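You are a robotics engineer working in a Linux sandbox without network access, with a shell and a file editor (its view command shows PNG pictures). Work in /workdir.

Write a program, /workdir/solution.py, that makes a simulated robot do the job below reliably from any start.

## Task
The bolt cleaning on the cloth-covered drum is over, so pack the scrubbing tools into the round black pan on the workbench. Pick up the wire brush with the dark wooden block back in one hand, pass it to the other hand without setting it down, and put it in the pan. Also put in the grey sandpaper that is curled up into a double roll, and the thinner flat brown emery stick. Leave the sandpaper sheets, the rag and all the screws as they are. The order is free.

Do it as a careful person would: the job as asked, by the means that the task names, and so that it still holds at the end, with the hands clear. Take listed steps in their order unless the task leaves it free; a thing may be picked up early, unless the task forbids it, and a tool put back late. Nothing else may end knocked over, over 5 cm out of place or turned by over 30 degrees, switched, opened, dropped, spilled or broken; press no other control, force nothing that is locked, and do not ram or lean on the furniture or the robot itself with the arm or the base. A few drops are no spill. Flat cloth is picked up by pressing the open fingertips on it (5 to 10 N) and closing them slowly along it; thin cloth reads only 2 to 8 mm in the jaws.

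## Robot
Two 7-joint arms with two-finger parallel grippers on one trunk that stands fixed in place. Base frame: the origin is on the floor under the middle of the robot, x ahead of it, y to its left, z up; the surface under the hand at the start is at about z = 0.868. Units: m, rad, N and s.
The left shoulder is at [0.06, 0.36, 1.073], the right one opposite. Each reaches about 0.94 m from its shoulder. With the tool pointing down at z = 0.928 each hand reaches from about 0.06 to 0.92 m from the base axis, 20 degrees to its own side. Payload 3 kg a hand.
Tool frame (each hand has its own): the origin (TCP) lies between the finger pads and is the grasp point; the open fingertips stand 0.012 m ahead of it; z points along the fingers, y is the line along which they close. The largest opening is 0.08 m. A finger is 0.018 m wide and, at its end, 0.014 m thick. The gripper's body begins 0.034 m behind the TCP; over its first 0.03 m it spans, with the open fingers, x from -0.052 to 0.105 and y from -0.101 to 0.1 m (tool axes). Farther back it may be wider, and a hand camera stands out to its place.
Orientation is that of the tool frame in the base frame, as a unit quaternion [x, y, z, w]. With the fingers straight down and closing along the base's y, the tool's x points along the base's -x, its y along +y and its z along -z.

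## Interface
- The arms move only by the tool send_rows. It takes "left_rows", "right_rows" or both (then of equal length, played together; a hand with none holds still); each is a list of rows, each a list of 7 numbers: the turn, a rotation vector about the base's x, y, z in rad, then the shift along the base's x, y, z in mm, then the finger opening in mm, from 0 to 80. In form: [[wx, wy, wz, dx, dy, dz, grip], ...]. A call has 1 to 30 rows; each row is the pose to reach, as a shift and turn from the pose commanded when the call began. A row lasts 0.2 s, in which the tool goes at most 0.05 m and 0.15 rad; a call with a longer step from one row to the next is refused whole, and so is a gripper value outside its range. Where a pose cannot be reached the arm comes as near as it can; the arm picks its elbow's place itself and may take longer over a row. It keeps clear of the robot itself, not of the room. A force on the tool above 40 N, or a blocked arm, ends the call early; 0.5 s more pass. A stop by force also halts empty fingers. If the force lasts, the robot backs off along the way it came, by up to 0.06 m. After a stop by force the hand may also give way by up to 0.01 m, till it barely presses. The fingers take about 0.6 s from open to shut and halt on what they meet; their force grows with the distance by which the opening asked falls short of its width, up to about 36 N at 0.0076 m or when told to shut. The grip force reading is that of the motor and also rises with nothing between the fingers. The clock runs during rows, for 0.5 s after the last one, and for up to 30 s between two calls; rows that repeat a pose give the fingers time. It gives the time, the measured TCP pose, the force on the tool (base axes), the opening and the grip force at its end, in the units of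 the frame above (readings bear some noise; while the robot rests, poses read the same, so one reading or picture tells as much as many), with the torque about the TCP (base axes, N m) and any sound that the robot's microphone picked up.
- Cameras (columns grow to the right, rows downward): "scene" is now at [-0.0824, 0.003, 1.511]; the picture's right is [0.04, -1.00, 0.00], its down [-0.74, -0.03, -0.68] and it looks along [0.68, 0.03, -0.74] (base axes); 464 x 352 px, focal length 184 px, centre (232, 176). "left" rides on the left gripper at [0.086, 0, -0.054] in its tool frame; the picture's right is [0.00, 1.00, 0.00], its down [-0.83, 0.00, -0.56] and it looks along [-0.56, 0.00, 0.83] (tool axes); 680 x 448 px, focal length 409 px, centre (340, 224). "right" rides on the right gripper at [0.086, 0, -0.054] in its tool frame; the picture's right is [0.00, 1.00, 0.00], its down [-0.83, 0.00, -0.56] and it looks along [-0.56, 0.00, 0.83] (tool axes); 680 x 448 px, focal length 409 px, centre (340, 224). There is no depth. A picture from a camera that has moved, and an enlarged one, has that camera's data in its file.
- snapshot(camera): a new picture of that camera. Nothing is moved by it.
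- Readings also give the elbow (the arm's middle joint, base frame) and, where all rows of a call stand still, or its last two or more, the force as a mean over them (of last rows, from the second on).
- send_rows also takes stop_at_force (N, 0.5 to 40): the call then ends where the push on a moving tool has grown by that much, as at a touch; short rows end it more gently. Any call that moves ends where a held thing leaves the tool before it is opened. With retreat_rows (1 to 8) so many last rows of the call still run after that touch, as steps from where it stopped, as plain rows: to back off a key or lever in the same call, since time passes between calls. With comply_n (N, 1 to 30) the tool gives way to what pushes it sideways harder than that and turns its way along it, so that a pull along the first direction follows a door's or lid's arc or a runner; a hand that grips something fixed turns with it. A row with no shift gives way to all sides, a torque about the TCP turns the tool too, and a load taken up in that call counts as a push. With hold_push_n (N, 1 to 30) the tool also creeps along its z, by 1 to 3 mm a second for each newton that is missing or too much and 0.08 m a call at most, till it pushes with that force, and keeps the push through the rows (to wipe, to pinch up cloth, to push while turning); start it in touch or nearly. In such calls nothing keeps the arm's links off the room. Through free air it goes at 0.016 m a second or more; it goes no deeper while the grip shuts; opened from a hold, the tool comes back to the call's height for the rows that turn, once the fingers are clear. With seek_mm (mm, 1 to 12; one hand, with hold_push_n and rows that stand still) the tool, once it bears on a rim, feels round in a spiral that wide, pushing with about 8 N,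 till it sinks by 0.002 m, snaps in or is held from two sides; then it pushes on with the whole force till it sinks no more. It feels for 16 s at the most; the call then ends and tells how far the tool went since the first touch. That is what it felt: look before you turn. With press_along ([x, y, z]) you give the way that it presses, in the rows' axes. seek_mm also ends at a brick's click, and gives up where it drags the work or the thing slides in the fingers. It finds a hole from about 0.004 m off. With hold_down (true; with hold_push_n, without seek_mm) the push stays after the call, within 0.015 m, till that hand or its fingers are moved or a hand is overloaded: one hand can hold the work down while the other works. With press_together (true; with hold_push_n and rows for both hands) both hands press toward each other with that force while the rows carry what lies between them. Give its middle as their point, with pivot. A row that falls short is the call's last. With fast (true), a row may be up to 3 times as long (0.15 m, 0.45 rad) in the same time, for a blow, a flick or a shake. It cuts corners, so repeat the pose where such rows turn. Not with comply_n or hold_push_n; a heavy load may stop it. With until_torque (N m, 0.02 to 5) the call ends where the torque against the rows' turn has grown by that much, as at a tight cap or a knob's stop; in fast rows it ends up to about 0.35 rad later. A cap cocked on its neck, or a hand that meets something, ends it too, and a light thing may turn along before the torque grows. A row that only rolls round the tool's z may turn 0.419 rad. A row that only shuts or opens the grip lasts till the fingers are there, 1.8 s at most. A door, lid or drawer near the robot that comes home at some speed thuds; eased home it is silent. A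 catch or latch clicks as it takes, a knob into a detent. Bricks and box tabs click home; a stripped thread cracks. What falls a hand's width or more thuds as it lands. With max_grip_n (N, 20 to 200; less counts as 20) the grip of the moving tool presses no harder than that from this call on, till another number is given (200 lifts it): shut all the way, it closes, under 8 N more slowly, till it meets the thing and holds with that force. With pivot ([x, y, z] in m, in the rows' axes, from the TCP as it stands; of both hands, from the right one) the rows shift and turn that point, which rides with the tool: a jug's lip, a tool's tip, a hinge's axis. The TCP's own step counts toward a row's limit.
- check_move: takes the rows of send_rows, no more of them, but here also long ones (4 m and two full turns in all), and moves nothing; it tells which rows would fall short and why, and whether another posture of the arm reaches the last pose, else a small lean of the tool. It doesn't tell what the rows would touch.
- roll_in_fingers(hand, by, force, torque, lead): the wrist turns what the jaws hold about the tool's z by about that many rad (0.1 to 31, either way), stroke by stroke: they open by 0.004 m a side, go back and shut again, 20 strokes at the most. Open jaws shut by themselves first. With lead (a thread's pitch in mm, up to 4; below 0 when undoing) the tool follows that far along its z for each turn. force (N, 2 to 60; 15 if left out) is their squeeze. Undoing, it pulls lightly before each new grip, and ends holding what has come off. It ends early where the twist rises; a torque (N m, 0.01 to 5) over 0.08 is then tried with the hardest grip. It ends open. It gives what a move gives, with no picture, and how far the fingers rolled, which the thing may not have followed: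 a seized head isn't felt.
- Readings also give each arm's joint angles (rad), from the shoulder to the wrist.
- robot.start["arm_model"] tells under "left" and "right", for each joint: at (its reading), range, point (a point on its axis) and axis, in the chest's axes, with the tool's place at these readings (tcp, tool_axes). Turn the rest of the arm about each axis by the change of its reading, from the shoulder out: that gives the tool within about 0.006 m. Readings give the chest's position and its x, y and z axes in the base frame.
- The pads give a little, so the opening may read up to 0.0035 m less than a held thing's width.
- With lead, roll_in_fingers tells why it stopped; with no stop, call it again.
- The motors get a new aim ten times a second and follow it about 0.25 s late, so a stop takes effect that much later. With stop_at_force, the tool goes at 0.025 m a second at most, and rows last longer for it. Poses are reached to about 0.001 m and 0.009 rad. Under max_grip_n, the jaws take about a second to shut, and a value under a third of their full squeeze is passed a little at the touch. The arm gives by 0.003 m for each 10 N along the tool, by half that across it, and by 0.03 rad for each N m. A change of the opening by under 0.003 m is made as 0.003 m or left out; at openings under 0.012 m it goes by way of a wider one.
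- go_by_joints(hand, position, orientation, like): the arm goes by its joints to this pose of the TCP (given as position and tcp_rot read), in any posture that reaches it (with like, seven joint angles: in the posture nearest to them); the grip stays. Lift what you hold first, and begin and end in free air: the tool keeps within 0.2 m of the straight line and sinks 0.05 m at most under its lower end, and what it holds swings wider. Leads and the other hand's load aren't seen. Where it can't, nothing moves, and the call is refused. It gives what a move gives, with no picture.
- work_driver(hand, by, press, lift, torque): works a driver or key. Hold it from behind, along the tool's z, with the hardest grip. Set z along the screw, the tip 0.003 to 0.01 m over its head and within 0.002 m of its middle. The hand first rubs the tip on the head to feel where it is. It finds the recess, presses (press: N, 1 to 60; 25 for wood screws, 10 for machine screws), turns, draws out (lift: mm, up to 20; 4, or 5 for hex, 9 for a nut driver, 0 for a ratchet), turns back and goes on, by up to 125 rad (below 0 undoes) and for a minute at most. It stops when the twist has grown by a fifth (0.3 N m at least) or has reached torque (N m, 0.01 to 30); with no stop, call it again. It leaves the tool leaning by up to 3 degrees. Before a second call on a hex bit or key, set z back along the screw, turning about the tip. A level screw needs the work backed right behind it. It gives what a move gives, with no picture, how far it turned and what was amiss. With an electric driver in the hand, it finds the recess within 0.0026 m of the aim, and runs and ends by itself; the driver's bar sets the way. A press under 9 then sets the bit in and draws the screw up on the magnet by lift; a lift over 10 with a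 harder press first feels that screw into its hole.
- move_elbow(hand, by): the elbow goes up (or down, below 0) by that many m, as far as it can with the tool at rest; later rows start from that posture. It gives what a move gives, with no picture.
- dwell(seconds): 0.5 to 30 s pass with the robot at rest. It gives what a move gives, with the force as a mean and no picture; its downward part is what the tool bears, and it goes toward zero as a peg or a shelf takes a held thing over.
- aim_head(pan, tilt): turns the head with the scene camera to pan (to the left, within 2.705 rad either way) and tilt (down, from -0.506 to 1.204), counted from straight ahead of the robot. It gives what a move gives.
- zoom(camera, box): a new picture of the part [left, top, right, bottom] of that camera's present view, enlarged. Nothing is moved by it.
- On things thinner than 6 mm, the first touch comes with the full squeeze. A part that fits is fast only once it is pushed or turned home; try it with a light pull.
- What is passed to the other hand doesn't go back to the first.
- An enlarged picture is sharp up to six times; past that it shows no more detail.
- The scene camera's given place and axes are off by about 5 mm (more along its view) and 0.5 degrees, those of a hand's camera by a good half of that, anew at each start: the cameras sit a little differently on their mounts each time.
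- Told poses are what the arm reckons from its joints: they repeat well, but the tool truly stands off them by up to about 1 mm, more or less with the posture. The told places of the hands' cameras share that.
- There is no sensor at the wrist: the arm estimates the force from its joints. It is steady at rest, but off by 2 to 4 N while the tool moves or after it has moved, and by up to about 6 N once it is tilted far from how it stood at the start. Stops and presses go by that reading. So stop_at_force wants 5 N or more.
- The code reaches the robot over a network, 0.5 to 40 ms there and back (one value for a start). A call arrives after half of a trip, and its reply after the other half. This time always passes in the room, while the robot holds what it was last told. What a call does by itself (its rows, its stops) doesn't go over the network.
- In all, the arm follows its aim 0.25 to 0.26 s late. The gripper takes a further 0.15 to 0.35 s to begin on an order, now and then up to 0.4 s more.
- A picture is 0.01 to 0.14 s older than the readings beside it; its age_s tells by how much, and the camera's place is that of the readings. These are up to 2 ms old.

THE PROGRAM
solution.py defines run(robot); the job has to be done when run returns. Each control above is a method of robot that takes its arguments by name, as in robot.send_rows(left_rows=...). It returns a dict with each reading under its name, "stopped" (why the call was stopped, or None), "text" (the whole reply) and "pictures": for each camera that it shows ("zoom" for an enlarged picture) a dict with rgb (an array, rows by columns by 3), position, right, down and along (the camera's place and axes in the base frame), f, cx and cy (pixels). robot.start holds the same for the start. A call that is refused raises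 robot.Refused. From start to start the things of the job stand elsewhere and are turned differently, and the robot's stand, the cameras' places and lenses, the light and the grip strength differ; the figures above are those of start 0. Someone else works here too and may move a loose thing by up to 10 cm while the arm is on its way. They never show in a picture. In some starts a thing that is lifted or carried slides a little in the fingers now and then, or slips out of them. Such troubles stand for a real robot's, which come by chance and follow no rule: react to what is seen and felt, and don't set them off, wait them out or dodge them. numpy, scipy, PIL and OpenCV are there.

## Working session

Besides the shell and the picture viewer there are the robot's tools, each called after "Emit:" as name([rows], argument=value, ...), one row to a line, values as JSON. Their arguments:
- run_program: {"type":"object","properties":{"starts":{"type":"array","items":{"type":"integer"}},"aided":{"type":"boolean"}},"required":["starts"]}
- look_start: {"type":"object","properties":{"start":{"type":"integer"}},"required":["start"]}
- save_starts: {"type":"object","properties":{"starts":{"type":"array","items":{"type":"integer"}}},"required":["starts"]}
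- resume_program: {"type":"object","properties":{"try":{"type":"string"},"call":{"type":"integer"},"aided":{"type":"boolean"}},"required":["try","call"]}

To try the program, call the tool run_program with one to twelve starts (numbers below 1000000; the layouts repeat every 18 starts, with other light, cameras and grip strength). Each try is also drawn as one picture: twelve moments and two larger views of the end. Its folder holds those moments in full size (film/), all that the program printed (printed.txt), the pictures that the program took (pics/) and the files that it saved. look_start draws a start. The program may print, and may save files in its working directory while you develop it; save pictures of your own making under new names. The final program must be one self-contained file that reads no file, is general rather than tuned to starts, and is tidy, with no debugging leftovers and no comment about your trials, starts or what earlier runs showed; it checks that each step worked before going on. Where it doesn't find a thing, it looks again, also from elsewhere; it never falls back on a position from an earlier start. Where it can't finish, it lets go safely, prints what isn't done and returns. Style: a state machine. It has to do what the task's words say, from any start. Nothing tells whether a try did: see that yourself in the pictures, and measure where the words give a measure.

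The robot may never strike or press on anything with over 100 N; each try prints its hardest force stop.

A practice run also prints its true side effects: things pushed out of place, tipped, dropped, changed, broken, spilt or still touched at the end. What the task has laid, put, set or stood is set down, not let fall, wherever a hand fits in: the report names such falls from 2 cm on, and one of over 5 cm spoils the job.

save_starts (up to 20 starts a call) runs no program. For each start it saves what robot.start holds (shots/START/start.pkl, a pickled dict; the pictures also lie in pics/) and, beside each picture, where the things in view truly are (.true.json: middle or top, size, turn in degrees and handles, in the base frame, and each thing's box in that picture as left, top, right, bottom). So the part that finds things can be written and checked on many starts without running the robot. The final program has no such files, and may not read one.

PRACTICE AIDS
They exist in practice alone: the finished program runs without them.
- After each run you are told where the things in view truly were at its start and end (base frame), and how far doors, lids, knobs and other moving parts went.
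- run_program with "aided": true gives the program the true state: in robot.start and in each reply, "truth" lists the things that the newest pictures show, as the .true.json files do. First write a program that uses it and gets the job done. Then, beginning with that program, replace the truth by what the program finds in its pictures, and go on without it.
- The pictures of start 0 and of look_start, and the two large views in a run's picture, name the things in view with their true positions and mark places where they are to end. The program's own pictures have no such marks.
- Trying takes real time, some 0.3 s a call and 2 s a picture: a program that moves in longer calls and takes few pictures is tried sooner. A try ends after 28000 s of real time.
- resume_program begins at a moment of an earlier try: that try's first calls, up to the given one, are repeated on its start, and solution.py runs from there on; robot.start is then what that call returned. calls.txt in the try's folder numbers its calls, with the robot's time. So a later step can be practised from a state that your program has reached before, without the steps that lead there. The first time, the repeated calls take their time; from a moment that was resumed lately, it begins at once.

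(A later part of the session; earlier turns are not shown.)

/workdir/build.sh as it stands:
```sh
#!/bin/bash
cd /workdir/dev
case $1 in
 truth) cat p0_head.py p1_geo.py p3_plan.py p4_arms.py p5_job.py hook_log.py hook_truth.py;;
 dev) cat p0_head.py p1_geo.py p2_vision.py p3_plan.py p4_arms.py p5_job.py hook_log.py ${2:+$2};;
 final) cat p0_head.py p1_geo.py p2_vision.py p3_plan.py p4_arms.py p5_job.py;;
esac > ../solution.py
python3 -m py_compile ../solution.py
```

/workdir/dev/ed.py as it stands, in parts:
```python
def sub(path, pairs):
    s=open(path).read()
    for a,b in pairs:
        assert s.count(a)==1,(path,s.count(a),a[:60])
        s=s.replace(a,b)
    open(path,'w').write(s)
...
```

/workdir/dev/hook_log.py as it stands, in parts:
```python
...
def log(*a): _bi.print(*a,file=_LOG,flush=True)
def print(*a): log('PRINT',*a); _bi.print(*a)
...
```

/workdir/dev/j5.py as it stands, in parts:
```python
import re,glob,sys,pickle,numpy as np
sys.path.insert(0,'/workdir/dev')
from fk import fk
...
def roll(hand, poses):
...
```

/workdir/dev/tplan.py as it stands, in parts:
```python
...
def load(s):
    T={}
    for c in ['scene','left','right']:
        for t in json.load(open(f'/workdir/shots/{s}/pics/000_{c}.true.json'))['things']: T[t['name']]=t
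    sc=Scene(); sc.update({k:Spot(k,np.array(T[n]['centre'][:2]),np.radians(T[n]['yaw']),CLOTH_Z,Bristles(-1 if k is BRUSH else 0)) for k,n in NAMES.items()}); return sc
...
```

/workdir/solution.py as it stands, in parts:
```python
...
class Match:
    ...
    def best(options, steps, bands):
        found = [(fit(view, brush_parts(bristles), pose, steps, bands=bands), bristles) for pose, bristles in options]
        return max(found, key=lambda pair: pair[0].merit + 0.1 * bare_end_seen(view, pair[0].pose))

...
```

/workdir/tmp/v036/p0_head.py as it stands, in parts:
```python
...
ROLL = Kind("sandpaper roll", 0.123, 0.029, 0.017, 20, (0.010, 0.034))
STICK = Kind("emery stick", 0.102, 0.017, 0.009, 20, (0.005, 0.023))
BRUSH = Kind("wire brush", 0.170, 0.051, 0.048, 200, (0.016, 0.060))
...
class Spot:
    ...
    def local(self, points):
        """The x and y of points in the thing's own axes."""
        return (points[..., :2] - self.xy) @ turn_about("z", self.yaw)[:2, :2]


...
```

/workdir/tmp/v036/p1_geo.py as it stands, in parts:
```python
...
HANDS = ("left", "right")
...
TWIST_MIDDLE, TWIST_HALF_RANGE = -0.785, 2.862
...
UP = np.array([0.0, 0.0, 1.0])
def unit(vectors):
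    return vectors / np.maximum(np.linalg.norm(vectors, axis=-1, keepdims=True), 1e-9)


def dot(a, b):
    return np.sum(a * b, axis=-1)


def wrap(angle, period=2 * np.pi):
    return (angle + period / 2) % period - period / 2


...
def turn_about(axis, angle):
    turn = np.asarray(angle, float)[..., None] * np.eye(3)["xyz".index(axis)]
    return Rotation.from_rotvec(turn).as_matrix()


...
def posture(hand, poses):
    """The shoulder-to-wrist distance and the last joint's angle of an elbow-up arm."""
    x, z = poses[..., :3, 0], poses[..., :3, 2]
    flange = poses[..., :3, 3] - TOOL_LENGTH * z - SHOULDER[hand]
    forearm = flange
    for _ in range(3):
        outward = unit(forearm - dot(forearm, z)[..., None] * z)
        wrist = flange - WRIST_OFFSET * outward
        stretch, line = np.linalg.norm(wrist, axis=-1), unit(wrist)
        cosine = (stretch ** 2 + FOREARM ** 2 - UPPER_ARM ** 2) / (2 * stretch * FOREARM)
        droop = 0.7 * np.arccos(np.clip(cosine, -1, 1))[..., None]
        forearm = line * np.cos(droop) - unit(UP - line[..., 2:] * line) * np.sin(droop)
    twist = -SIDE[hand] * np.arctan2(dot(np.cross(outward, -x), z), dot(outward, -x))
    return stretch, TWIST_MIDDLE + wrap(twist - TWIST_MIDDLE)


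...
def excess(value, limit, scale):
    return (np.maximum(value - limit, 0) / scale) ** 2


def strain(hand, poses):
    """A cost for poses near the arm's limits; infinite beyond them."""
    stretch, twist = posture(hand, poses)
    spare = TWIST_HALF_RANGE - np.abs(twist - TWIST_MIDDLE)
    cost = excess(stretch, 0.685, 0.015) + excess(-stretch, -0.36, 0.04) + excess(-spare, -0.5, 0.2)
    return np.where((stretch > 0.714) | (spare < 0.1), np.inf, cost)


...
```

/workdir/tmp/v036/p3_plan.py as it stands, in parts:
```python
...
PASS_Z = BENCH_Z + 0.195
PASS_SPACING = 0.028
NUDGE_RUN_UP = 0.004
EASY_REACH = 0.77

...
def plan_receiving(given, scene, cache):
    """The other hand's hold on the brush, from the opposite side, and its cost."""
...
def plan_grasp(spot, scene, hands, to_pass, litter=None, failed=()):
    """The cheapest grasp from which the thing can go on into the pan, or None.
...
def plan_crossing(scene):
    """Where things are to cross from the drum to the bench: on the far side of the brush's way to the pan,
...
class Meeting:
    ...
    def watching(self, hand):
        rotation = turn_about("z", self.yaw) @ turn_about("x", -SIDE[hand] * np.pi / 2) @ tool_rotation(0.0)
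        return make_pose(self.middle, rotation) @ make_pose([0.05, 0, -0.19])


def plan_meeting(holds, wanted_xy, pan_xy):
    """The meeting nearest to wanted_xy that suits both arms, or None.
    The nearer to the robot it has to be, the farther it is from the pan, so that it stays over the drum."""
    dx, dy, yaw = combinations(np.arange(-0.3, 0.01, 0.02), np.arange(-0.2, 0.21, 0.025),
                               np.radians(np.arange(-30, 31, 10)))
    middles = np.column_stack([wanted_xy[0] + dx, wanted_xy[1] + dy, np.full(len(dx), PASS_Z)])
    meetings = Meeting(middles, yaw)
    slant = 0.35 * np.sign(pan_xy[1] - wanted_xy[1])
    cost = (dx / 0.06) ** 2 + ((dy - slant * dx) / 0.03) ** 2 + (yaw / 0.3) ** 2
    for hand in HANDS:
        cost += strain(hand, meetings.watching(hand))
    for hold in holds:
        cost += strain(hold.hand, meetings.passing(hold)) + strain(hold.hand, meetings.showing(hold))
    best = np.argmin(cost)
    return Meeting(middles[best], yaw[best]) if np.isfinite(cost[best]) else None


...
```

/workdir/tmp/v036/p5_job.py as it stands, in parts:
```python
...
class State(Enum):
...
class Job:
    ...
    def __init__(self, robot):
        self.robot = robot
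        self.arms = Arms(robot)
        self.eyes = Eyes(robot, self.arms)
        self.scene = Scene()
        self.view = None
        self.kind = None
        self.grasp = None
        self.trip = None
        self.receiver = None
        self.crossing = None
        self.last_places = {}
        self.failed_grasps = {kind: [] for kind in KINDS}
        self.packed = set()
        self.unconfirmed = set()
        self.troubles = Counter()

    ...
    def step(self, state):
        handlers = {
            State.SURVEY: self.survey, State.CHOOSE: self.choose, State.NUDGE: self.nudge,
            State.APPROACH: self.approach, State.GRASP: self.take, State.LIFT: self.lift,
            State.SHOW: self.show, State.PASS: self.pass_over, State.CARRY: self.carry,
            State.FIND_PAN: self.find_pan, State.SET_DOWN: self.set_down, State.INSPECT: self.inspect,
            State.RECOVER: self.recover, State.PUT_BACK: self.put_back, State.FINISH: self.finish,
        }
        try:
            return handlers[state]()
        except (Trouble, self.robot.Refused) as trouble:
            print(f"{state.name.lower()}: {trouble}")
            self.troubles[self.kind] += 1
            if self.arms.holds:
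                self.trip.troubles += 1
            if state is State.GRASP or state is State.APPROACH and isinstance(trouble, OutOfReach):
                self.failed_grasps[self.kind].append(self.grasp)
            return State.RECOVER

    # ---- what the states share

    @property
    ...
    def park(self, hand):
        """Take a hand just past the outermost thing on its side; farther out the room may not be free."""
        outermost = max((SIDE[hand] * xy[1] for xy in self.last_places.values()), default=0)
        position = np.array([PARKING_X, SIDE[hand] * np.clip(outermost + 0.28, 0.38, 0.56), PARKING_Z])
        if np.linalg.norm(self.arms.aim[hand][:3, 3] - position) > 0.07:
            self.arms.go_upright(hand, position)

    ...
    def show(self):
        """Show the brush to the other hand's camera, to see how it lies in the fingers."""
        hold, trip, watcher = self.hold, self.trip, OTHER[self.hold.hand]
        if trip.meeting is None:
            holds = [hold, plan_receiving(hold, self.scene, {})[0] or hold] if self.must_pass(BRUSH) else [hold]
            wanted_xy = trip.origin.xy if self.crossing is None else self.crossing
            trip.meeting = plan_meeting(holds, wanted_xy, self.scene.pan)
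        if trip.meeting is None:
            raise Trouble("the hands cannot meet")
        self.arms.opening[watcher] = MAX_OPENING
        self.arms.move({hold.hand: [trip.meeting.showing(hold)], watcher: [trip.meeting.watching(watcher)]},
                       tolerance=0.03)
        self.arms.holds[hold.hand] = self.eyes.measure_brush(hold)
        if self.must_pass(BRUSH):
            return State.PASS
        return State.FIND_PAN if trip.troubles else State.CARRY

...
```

```bash
cd /workdir && cat > dev/tmeet.py <<'EOF'
import sys
exec(open('/workdir/dev/tplan.py').read().split("if __name__")[0])
exec('def roll'+open('/workdir/dev/j5.py').read().split('def roll')[1].split('rows=[]')[0])
def one(s,**k):
    sc=load(s); b=sc.spots[BRUSH]; cr=plan_crossing(sc)
    drum=b.xy+turn_about('z',b.yaw)[:2,:2]@[-0.164,-0.075]
    for kk in (STICK,ROLL): del sc.spots[kk]
    g=plan_grasp(b,sc,HANDS,True); h=g.hold; t=plan_receiving(h,sc,{})[0]
    m=plan_meeting([h,t],cr,sc.pan,**k)
    P=[(x,m.watching(x)) for x in HANDS]+[(x.hand,f(x)) for x in (h,t) for f in (m.passing,m.showing)]
    R=np.array([roll(*p) for p in P])
    return f"{s:3d} {h.hand[0]} want {np.round(cr,2)} meet {np.round(m.middle[:2],2)} yaw {np.degrees(m.yaw):4.0f} fromdrum {np.linalg.norm(m.middle[:2]-drum):.2f} local {np.round(b.local(m.middle),2)} j5 {R[:,0].max():.2f} bend {R[:,1].min():.2f} stretch {R[:,2].min():.2f} {R[:,2].max():.3f}"
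if __name__=='__main__':
    for s in range(18): print(one(s))
EOF
python3 dev/tmeet.py; cp -r dev tmp/dev_v036
python3 - <<'EOF'
import sys; sys.path.insert(0,'/workdir/dev')
from ed import sub
sub('/workdir/dev/p1_geo.py',[
('''    """The shoulder-to-wrist distance and the last joint's angle of an elbow-up arm."""''',
 '''    """The shoulder-to-wrist distance, the last joint's angle and the forearm's roll of an elbow-up arm."""'''),
('''    return stretch, TWIST_MIDDLE + wrap(twist - TWIST_MIDDLE)
''','''    roll = np.arccos(np.clip(dot(unit(np.cross(UP, line)), unit(np.cross(forearm, z))), -1, 1))
    return stretch, TWIST_MIDDLE + wrap(twist - TWIST_MIDDLE), roll
'''),
('''    stretch, twist = posture(hand, poses)
''','''    stretch, twist, roll = posture(hand, poses)
'''),
('''    cost = excess(stretch, 0.685, 0.015) + excess(-stretch, -0.36, 0.04) + excess(-spare, -0.5, 0.2)
    return np.where((stretch > 0.714) | (spare < 0.1), np.inf, cost)''',
'''    cost = (excess(stretch, 0.685, 0.015) + excess(-stretch, -0.36, 0.04) + excess(-spare, -0.5, 0.2)
            + excess(roll, 2.0, 0.15))
    return np.where((stretch > 0.714) | (spare < 0.1) | (roll > 2.4), np.inf, cost)'''),
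])
EOF
echo; python3 dev/tmeet.py
```

```text
  0 r want [ 0.77 -0.02] meet [ 0.69 -0.02] yaw    0 fromdrum 0.23 local [-0.    0.08] j5 1.67 bend 1.32 stretch 0.50 0.694
  1 r want [ 0.82 -0.14] meet [ 0.6  -0.16] yaw   30 fromdrum 0.18 local [-0.12  0.1 ] j5 2.56 bend 0.55 stretch 0.34 0.714
  2 r want [ 0.7  -0.01] meet [ 0.7  -0.01] yaw    0 fromdrum 0.29 local [0.05 0.13] j5 1.68 bend 1.31 stretch 0.51 0.681
  3 r want [0.86 0.06] meet [0.74 0.03] yaw    0 fromdrum 0.29 local [-0.01  0.17] j5 1.83 bend 1.02 stretch 0.55 0.696
  4 r want [ 0.75 -0.12] meet [ 0.65 -0.12] yaw    0 fromdrum 0.22 local [-0.01  0.09] j5 1.76 bend 1.12 stretch 0.47 0.696
  5 r want [ 0.76 -0.  ] meet [ 0.7 -0. ] yaw    0 fromdrum 0.26 local [-0.    0.13] j5 1.66 bend 1.34 stretch 0.51 0.694
  6 r want [ 0.8  -0.11] meet [ 0.62 -0.14] yaw   20 fromdrum 0.18 local [-0.08  0.09] j5 2.07 bend 0.86 stretch 0.35 0.712
  7 r want [ 0.78 -0.02] meet [ 0.68 -0.05] yaw    0 fromdrum 0.20 local [-0.02  0.07] j5 1.69 bend 1.26 stretch 0.49 0.696
  8 r want [ 0.76 -0.25] meet [ 0.54 -0.22] yaw   30 fromdrum 0.20 local [-0.14  0.13] j5 2.93 bend 0.44 stretch 0.36 0.712
  9 r want [ 0.81 -0.17] meet [ 0.57 -0.19] yaw   30 fromdrum 0.14 local [-0.16  0.06] j5 2.73 bend 0.49 stretch 0.35 0.713
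 10 r want [ 0.75 -0.09] meet [ 0.67 -0.09] yaw    0 fromdrum 0.25 local [-0.01  0.12] j5 1.73 bend 1.19 stretch 0.48 0.688
 11 r want [ 0.82 -0.07] meet [ 0.66 -0.1 ] yaw    0 fromdrum 0.19 local [-0.08  0.1 ] j5 1.72 bend 1.18 stretch 0.48 0.710
 12 r want [ 0.84 -0.15] meet [ 0.56 -0.17] yaw   30 fromdrum 0.15 local [-0.18  0.07] j5 2.71 bend 0.50 stretch 0.33 0.702
 13 r want [ 0.74 -0.11] meet [ 0.66 -0.11] yaw    0 fromdrum 0.25 local [0.  0.1] j5 1.75 bend 1.15 stretch 0.48 0.696
 14 r want [ 0.73 -0.12] meet [ 0.65 -0.12] yaw    0 fromdrum 0.24 local [0.01 0.09] j5 1.76 bend 1.13 stretch 0.47 0.694
 15 r want [0.81 0.01] meet [ 0.71 -0.02] yaw    0 fromdrum 0.21 local [-0.01  0.07] j5 1.67 bend 1.31 stretch 0.52 0.693
 16 r want [ 0.83 -0.15] meet [ 0.61 -0.15] yaw   30 fromdrum 0.19 local [-0.14  0.11] j5 2.51 bend 0.57 stretch 0.34 0.709
 17 r want [ 0.87 -0.21] meet [ 0.57 -0.18] yaw   30 fromdrum 0.26 local [-0.25  0.17] j5 2.71 bend 0.50 stretch 0.34 0.706

  0 r want [ 0.77 -0.02] meet [ 0.69 -0.02] yaw    0 fromdrum 0.23 local [-0.    0.08] j5 1.67 bend 1.32 stretch 0.50 0.694
  1 r want [ 0.82 -0.14] meet [ 0.6  -0.14] yaw   20 fromdrum 0.20 local [-0.12  0.12] j5 2.10 bend 0.84 stretch 0.33 0.710
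  2 r want [ 0.7  -0.01] meet [ 0.7  -0.01] yaw    0 fromdrum 0.29 local [0.05 0.13] j5 1.68 bend 1.31 stretch 0.51 0.681
  3 r want [0.86 0.06] meet [0.74 0.03] yaw    0 fromdrum 0.29 local [-0.01  0.17] j5 1.83 bend 1.02 stretch 0.55 0.696
  4 r want [ 0.75 -0.12] meet [ 0.65 -0.12] yaw    0 fromdrum 0.22 local [-0.01  0.09] j5 1.76 bend 1.12 stretch 0.47 0.696
  5 r want [ 0.76 -0.  ] meet [ 0.7 -0. ] yaw    0 fromdrum 0.26 local [-0.    0.13] j5 1.66 bend 1.34 stretch 0.51 0.694
  6 r want [ 0.8  -0.11] meet [ 0.6  -0.14] yaw   10 fromdrum 0.18 local [-0.1   0.09] j5 1.86 bend 1.05 stretch 0.37 0.703
  7 r want [ 0.78 -0.02] meet [ 0.68 -0.05] yaw    0 fromdrum 0.20 local [-0.02  0.07] j5 1.69 bend 1.26 stretch 0.49 0.696
  8 r want [ 0.76 -0.25] meet [ 0.5  -0.22] yaw   10 fromdrum 0.20 local [-0.18  0.13] j5 2.12 bend 0.83 stretch 0.33 0.709
  9 r want [ 0.81 -0.17] meet [ 0.59 -0.14] yaw   20 fromdrum 0.19 local [-0.14  0.11] j5 2.12 bend 0.82 stretch 0.33 0.709
 10 r want [ 0.75 -0.09] meet [ 0.67 -0.09] yaw    0 fromdrum 0.25 local [-0.01  0.12] j5 1.73 bend 1.19 stretch 0.48 0.688
 11 r want [ 0.82 -0.07] meet [ 0.66 -0.1 ] yaw    0 fromdrum 0.19 local [-0.08  0.1 ] j5 1.72 bend 1.18 stretch 0.48 0.710
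 12 r want [ 0.84 -0.15] meet [ 0.56 -0.15] yaw   20 fromdrum 0.17 local [-0.18  0.1 ] j5 2.18 bend 0.78 stretch 0.31 0.703
 13 r want [ 0.74 -0.11] meet [ 0.66 -0.11] yaw    0 fromdrum 0.25 local [0.  0.1] j5 1.75 bend 1.15 stretch 0.48 0.696
 14 r want [ 0.73 -0.12] meet [ 0.65 -0.12] yaw    0 fromdrum 0.24 local [0.01 0.09] j5 1.76 bend 1.13 stretch 0.47 0.694
 15 r want [0.81 0.01] meet [ 0.71 -0.02] yaw    0 fromdrum 0.21 local [-0.01  0.07] j5 1.67 bend 1.31 stretch 0.52 0.693
 16 r want [ 0.83 -0.15] meet [ 0.59 -0.15] yaw   10 fromdrum 0.19 local [-0.16  0.11] j5 1.89 bend 1.01 stretch 0.37 0.708
 17 r want [ 0.87 -0.21] meet [ 0.57 -0.16] yaw   10 fromdrum 0.28 local [-0.25  0.19] j5 1.91 bend 1.05 stretch 0.35 0.712
```

```bash
cd /workdir && python3 - <<'EOF'
import sys; sys.path.insert(0,'/workdir/dev')
from ed import sub
sub('/workdir/dev/p3_plan.py',[
('''PASS_SPACING = 0.028
''','''PASS_SPACING = 0.028
EASIEST_MEETING = np.array([0.65, 0.0])
'''),
('''def plan_meeting(holds, wanted_xy, pan_xy):
    """The meeting nearest to wanted_xy that suits both arms, or None.
    The nearer to the robot it has to be, the farther it is from the pan, so that it stays over the drum."""
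''','''def plan_meeting(holds, wanted_xy, pan_xy, misses):
    """The meeting nearest to wanted_xy that suits both arms, or None.

    The nearer to the robot it has to be, the farther it is from the pan, so that it stays over the drum.
    For each meeting that a hand has missed, the aim goes halfway to where both arms reach best."""
    wanted_xy = EASIEST_MEETING + (wanted_xy - EASIEST_MEETING) / 2 ** misses
'''),
])
sub('/workdir/dev/p5_job.py',[
('''        self.crossing = None
''','''        self.crossing = None
        self.missed_meetings = 0
'''),
('''                self.failed_grasps[self.kind].append(self.grasp)
''','''                self.failed_grasps[self.kind].append(self.grasp)
            if state in (State.SHOW, State.PASS) and isinstance(trouble, OutOfReach):
                self.missed_meetings += 1
                self.trip.meeting = None
'''),
('''        if trip.meeting is None:
            holds =''','''        if trip.meeting is None:
            self.park(watcher)
            holds ='''),
('''plan_meeting(holds, wanted_xy, self.scene.pan)''','''plan_meeting(holds, wanted_xy, self.scene.pan, self.missed_meetings)'''),
])
EOF
sed -i 's/print(one(s))/print(one(s,misses=int(sys.argv[1])))/' dev/tmeet.py; python3 dev/tmeet.py 1
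./build.sh dev && sed -i 's/excess(roll, 2.0, 0.15)/excess(roll, 9.0, 0.15)/; s/(roll > 2.4)/(roll > 9.4)/' solution.py && grep -n "roll > \|excess(roll" solution.py
```

```text
  0 r want [ 0.77 -0.02] meet [ 0.69 -0.01] yaw    0 fromdrum 0.23 local [-0.    0.09] j5 nan bend 1.33 stretch 0.50 0.689
  1 r want [ 0.82 -0.14] meet [ 0.59 -0.09] yaw   10 fromdrum 0.25 local [-0.12  0.17] j5 1.79 bend 1.21 stretch 0.35 0.694
  2 r want [ 0.7  -0.01] meet [ 0.67 -0.01] yaw    0 fromdrum 0.29 local [0.03 0.14] j5 1.68 bend 1.32 stretch 0.48 0.665
  3 r want [0.86 0.06] meet [0.73 0.03] yaw    0 fromdrum 0.28 local [-0.02  0.17] j5 1.83 bend 1.03 stretch 0.54 0.695
  4 r want [ 0.75 -0.12] meet [ 0.68 -0.06] yaw    0 fromdrum 0.29 local [0.02 0.15] j5 1.71 bend 1.23 stretch 0.49 0.682
  5 r want [ 0.76 -0.  ] meet [ 0.68 -0.  ] yaw    0 fromdrum 0.26 local [-0.02  0.13] j5 1.67 bend 1.34 stretch 0.50 0.681
  6 r want [ 0.8  -0.11] meet [ 0.64 -0.06] yaw   10 fromdrum 0.27 local [-0.04  0.16] j5 nan bend 1.20 stretch 0.39 0.694
  7 r want [ 0.78 -0.02] meet [ 0.69 -0.01] yaw    0 fromdrum 0.24 local [-0.    0.11] j5 1.66 bend 1.33 stretch 0.50 0.692
  8 r want [ 0.76 -0.25] meet [ 0.58 -0.12] yaw   10 fromdrum 0.31 local [-0.09  0.23] j5 1.85 bend 1.14 stretch 0.35 0.705
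  9 r want [ 0.81 -0.17] meet [ 0.59 -0.11] yaw   10 fromdrum 0.22 local [-0.13  0.15] j5 1.82 bend 1.18 stretch 0.35 0.699
 10 r want [ 0.75 -0.09] meet [ 0.7  -0.04] yaw    0 fromdrum 0.30 local [0.02 0.16] j5 1.69 bend 1.27 stretch 0.51 0.688
 11 r want [ 0.82 -0.07] meet [ 0.68 -0.04] yaw    0 fromdrum 0.26 local [-0.06  0.16] j5 1.68 bend 1.28 stretch 0.49 0.689
 12 r want [ 0.84 -0.15] meet [ 0.58 -0.1 ] yaw   10 fromdrum 0.22 local [-0.15  0.14] j5 1.80 bend 1.20 stretch 0.35 0.710
 13 r want [ 0.74 -0.11] meet [ 0.7  -0.05] yaw    0 fromdrum 0.31 local [0.04 0.16] j5 1.70 bend 1.25 stretch 0.51 0.691
 14 r want [ 0.73 -0.12] meet [ 0.69 -0.06] yaw    0 fromdrum 0.31 local [0.05 0.15] j5 1.70 bend 1.24 stretch 0.50 0.690
 15 r want [0.81 0.01] meet [ 0.69 -0.02] yaw    0 fromdrum 0.20 local [-0.04  0.07] j5 1.68 bend 1.30 stretch 0.50 0.674
 16 r want [ 0.83 -0.15] meet [ 0.62 -0.1 ] yaw   10 fromdrum 0.24 local [-0.13  0.16] j5 nan bend 1.11 stretch 0.38 0.701
 17 r want [ 0.87 -0.21] meet [ 0.62 -0.1 ] yaw   20 fromdrum 0.32 local [-0.19  0.24] j5 2.01 bend 0.93 stretch 0.34 0.709
213:            + excess(roll, 9.0, 0.15))
214:    return np.where((stretch > 0.714) | (spare < 0.1) | (roll > 9.4), np.inf, cost)<string>:12: RuntimeWarning: invalid value encountered in arccos
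```

Emit:
run_program(starts=[1016], aided=true)

```text
start 1016: the program ran to its end; ended at 155 s after 83 calls; force stops 0; side effects: none; picture: runs/039_start1016/film.png
truly, at the start (base frame, m): wire brush middle [0.677, -0.347, 0.893], turned 2.0 degrees; black drain pan middle [0.766, -0.031, 0.901], turned -167.0 degrees; curled sandpaper roll middle [0.519, -0.227, 0.877], turned -143.0 degrees; rolled emery stick middle [0.665, -0.236, 0.874], turned 176.0 degrees; pan head screw middle [0.379, -0.496, 0.88], turned 29.0 degrees; hex bolt middle [0.448, -0.483, 0.873], turned -178.0 degrees; red trim screw middle [0.367, -0.458, 0.873], turned 107.0 degrees; long bolt middle [0.386, -0.482, 0.873], turned 37.0 degrees; flange bolt middle [0.363, -0.474, 0.876], turned 59.0 degrees; flange bolt middle [0.428, -0.5, 0.873], turned -98.0 degrees; hex bolt middle [0.472, -0.472, 0.872], turned 36.0 degrees; long bolt middle [0.463, -0.477, 0.872], turned -152.0 degrees; pan head screw middle [0.38, -0.484, 0.872], turned 47.0 degrees; flange bolt middle [0.434, -0.53, 0.877], turned 33.0 degrees; pan head screw middle [0.459, -0.505, 0.875], turned 96.0 degrees; flange bolt middle [0.401, -0.504, 0.873], turned 129.0 degrees
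truly, at the end (base frame, m): wire brush middle [0.769, -0.042, 0.901], turned -172.0 degrees; black drain pan middle [0.768, -0.03, 0.901], turned -166.0 degrees; curled sandpaper roll middle [0.753, 0.014, 0.88], turned -163.0 degrees; rolled emery stick middle [0.783, -0.085, 0.877], turned -164.0 degrees; polish tin lid middle [0.669, 0.335, 0.889], turned 87.0 degrees; steel wash pan middle [0.747, 0.466, 0.898], turned 87.0 degrees; grey polishing rag middle [0.561, -0.397, 0.881], its own corners [[0.574, -0.456, 0.871], [0.618, -0.382, 0.873], [0.512, -0.377, 0.873], [0.53, -0.435, 0.878]], 100% lying open; worn grey sandpaper middle [0.613, -0.451, 0.869], its own corners [[0.685, -0.456, 0.869], [0.663, -0.393, 0.869], [0.547, -0.449, 0.869], [0.557, -0.504, 0.869]], 100% lying open; cast alloy bracket middle [0.559, -0.353, 0.878], turned 145.0 degrees; grease tin lid middle [0.646, 0.211, 0.889], turned 87.0 degrees; grey sandpaper strip middle [0.699, -0.524, 0.869], its own corners [[0.759, -0.53, 0.874], [0.736, -0.482, 0.869], [0.639, -0.521, 0.869], [0.661, -0.564, 0.869]], 100% lying open; grease tin middle [0.646, 0.211, 0.878], turned 87.0 degrees; tan sandpaper strip middle [0.709, -0.548, 0.869], its own corners [[0.747, -0.548, 0.872], [0.742, -0.518, 0.869], [0.667, -0.547, 0.869], [0.678, -0.578, 0.869]], 100% lying open; printed cover cloth middle [0.516, -0.428, 0.87], its own corners [[0.733, -0.643, 0.868], [0.751, -0.239, 0.869], [0.281, -0.234, 0.825], [0.316, -0.655, 0.834]], 95% lying open; orange fine sandpaper middle [0.502, -0.411, 0.872], its own corners [[0.545, -0.444, 0.869], [0.534, -0.36, 0.869], [0.471, -0.36, 0.888], [0.494, -0.493, 0.872]], 100% lying open; long bolt middle [0.656, -0.573, 0.874], turned 22.0 degrees
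show: the left hand fell short of its aim
The emery stick is in the pan.
The sandpaper roll is in the pan.
The wire brush is in the pan.
```

```bash
cd /workdir && cat > dev/jl2.py <<'EOF'
import re,glob,sys,pickle,numpy as np
M=pickle.load(open('/workdir/shots/3/start.pkl','rb'))['arm_model']; r=np.array(M['left']['range'])
W={}
fs=sorted(sum([glob.glob(f'/workdir/runs/{a}*/log.txt') for a in sys.argv[1:]],[]))
for f in fs:
    s=''
    for l in open(f):
        if l.startswith('STATE'): s=' '.join(l.split()[1:3])
        m=re.match(r'\s+#(\d+) t[\d.]+ (\w) n\d+ (\[.*?\]) q \[(.*?)\]',l)
        if m:
            q=np.array(m[4].split(','),float)
            for j in range(7):
                for e,sp in (('lo',q[j]-r[j,0]),('hi',r[j,1]-q[j])):
                    d=W.setdefault((j+1,e),{}); k=f.split('/')[-2]
                    if sp<d.get(k,(9,))[0]: d[k]=(round(float(sp),2),m[2],s)
print(len(fs))
for k,d in sorted(W.items()):
    w=sorted((v,n) for n,v in d.items())[:5]
    if w[0][0][0]<0.8: print(k,[(v,n[4:]) for v,n in w])
EOF
python3 dev/jl2.py 03[0-5]; ./build.sh dev
```

```text
37
(2, 'hi') [((0.53, 'l', 'GRASP wire'), 'start368'), ((0.53, 'l', 'SET_DOWN sandpaper'), 'start372'), ((0.63, 'l', 'CHOOSE wire'), 'start385'), ((0.63, 'l', 'GRASP emery'), 'start351'), ((0.63, 'l', 'GRASP emery'), 'start361')]
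(4, 'hi') [((0.24, 'l', 'RECOVER wire'), 'start372'), ((0.34, 'l', 'SHOW wire'), 'start354'), ((0.34, 'r', 'LIFT sandpaper'), 'start359'), ((0.44, 'l', 'APPROACH wire'), 'start362'), ((0.44, 'l', 'FIND_PAN wire'), 'start385')]
(4, 'lo') [((0.3, 'l', 'CHOOSE wire'), 'start385'), ((0.4, 'l', 'CHOOSE emery'), 'start397'), ((0.5, 'l', 'PUT_BACK wire'), 'start393'), ((0.6, 'l', 'LIFT wire'), 'start366'), ((0.6, 'l', 'SHOW wire'), 'start368')]
(5, 'hi') [((-0.04, 'l', 'SHOW wire'), 'start368'), ((0.06, 'l', 'PASS wire'), 'start397'), ((0.06, 'l', 'SHOW wire'), 'start369'), ((0.06, 'l', 'SHOW wire'), 'start372'), ((0.06, 'l', 'SHOW wire'), 'start387')]
(6, 'hi') [((0.62, 'r', 'PASS wire'), 'start350'), ((0.62, 'r', 'RECOVER wire'), 'start368'), ((0.72, 'r', 'PASS wire'), 'start359'), ((0.72, 'r', 'RECOVER wire'), 'start369'), ((0.82, 'r', 'PASS wire'), 'start341')]
(6, 'lo') [((0.78, 'l', 'APPROACH wire'), 'start362'), ((0.88, 'l', 'APPROACH sandpaper'), 'start355'), ((0.88, 'l', 'APPROACH sandpaper'), 'start357'), ((0.88, 'l', 'APPROACH sandpaper'), 'start397'), ((0.88, 'l', 'INSPECT sandpaper'), 'start345')]
(7, 'hi') [((0.38, 'l', 'APPROACH emery'), 'start358'), ((0.58, 'l', 'LIFT sandpaper'), 'start352'), ((0.58, 'l', 'LIFT sandpaper'), 'start388'), ((0.68, 'l', 'APPROACH emery'), 'start347'), ((0.68, 'l', 'APPROACH emery'), 'start355')]
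(7, 'lo') [((0.45, 'l', 'APPROACH sandpaper'), 'start376'), ((0.45, 'l', 'LIFT sandpaper'), 'start361'), ((0.45, 'r', 'APPROACH sandpaper'), 'start359'), ((0.55, 'l', 'INSPECT emery'), 'start345'), ((0.55, 'l', 'INSPECT emery'), 'start363')]
```

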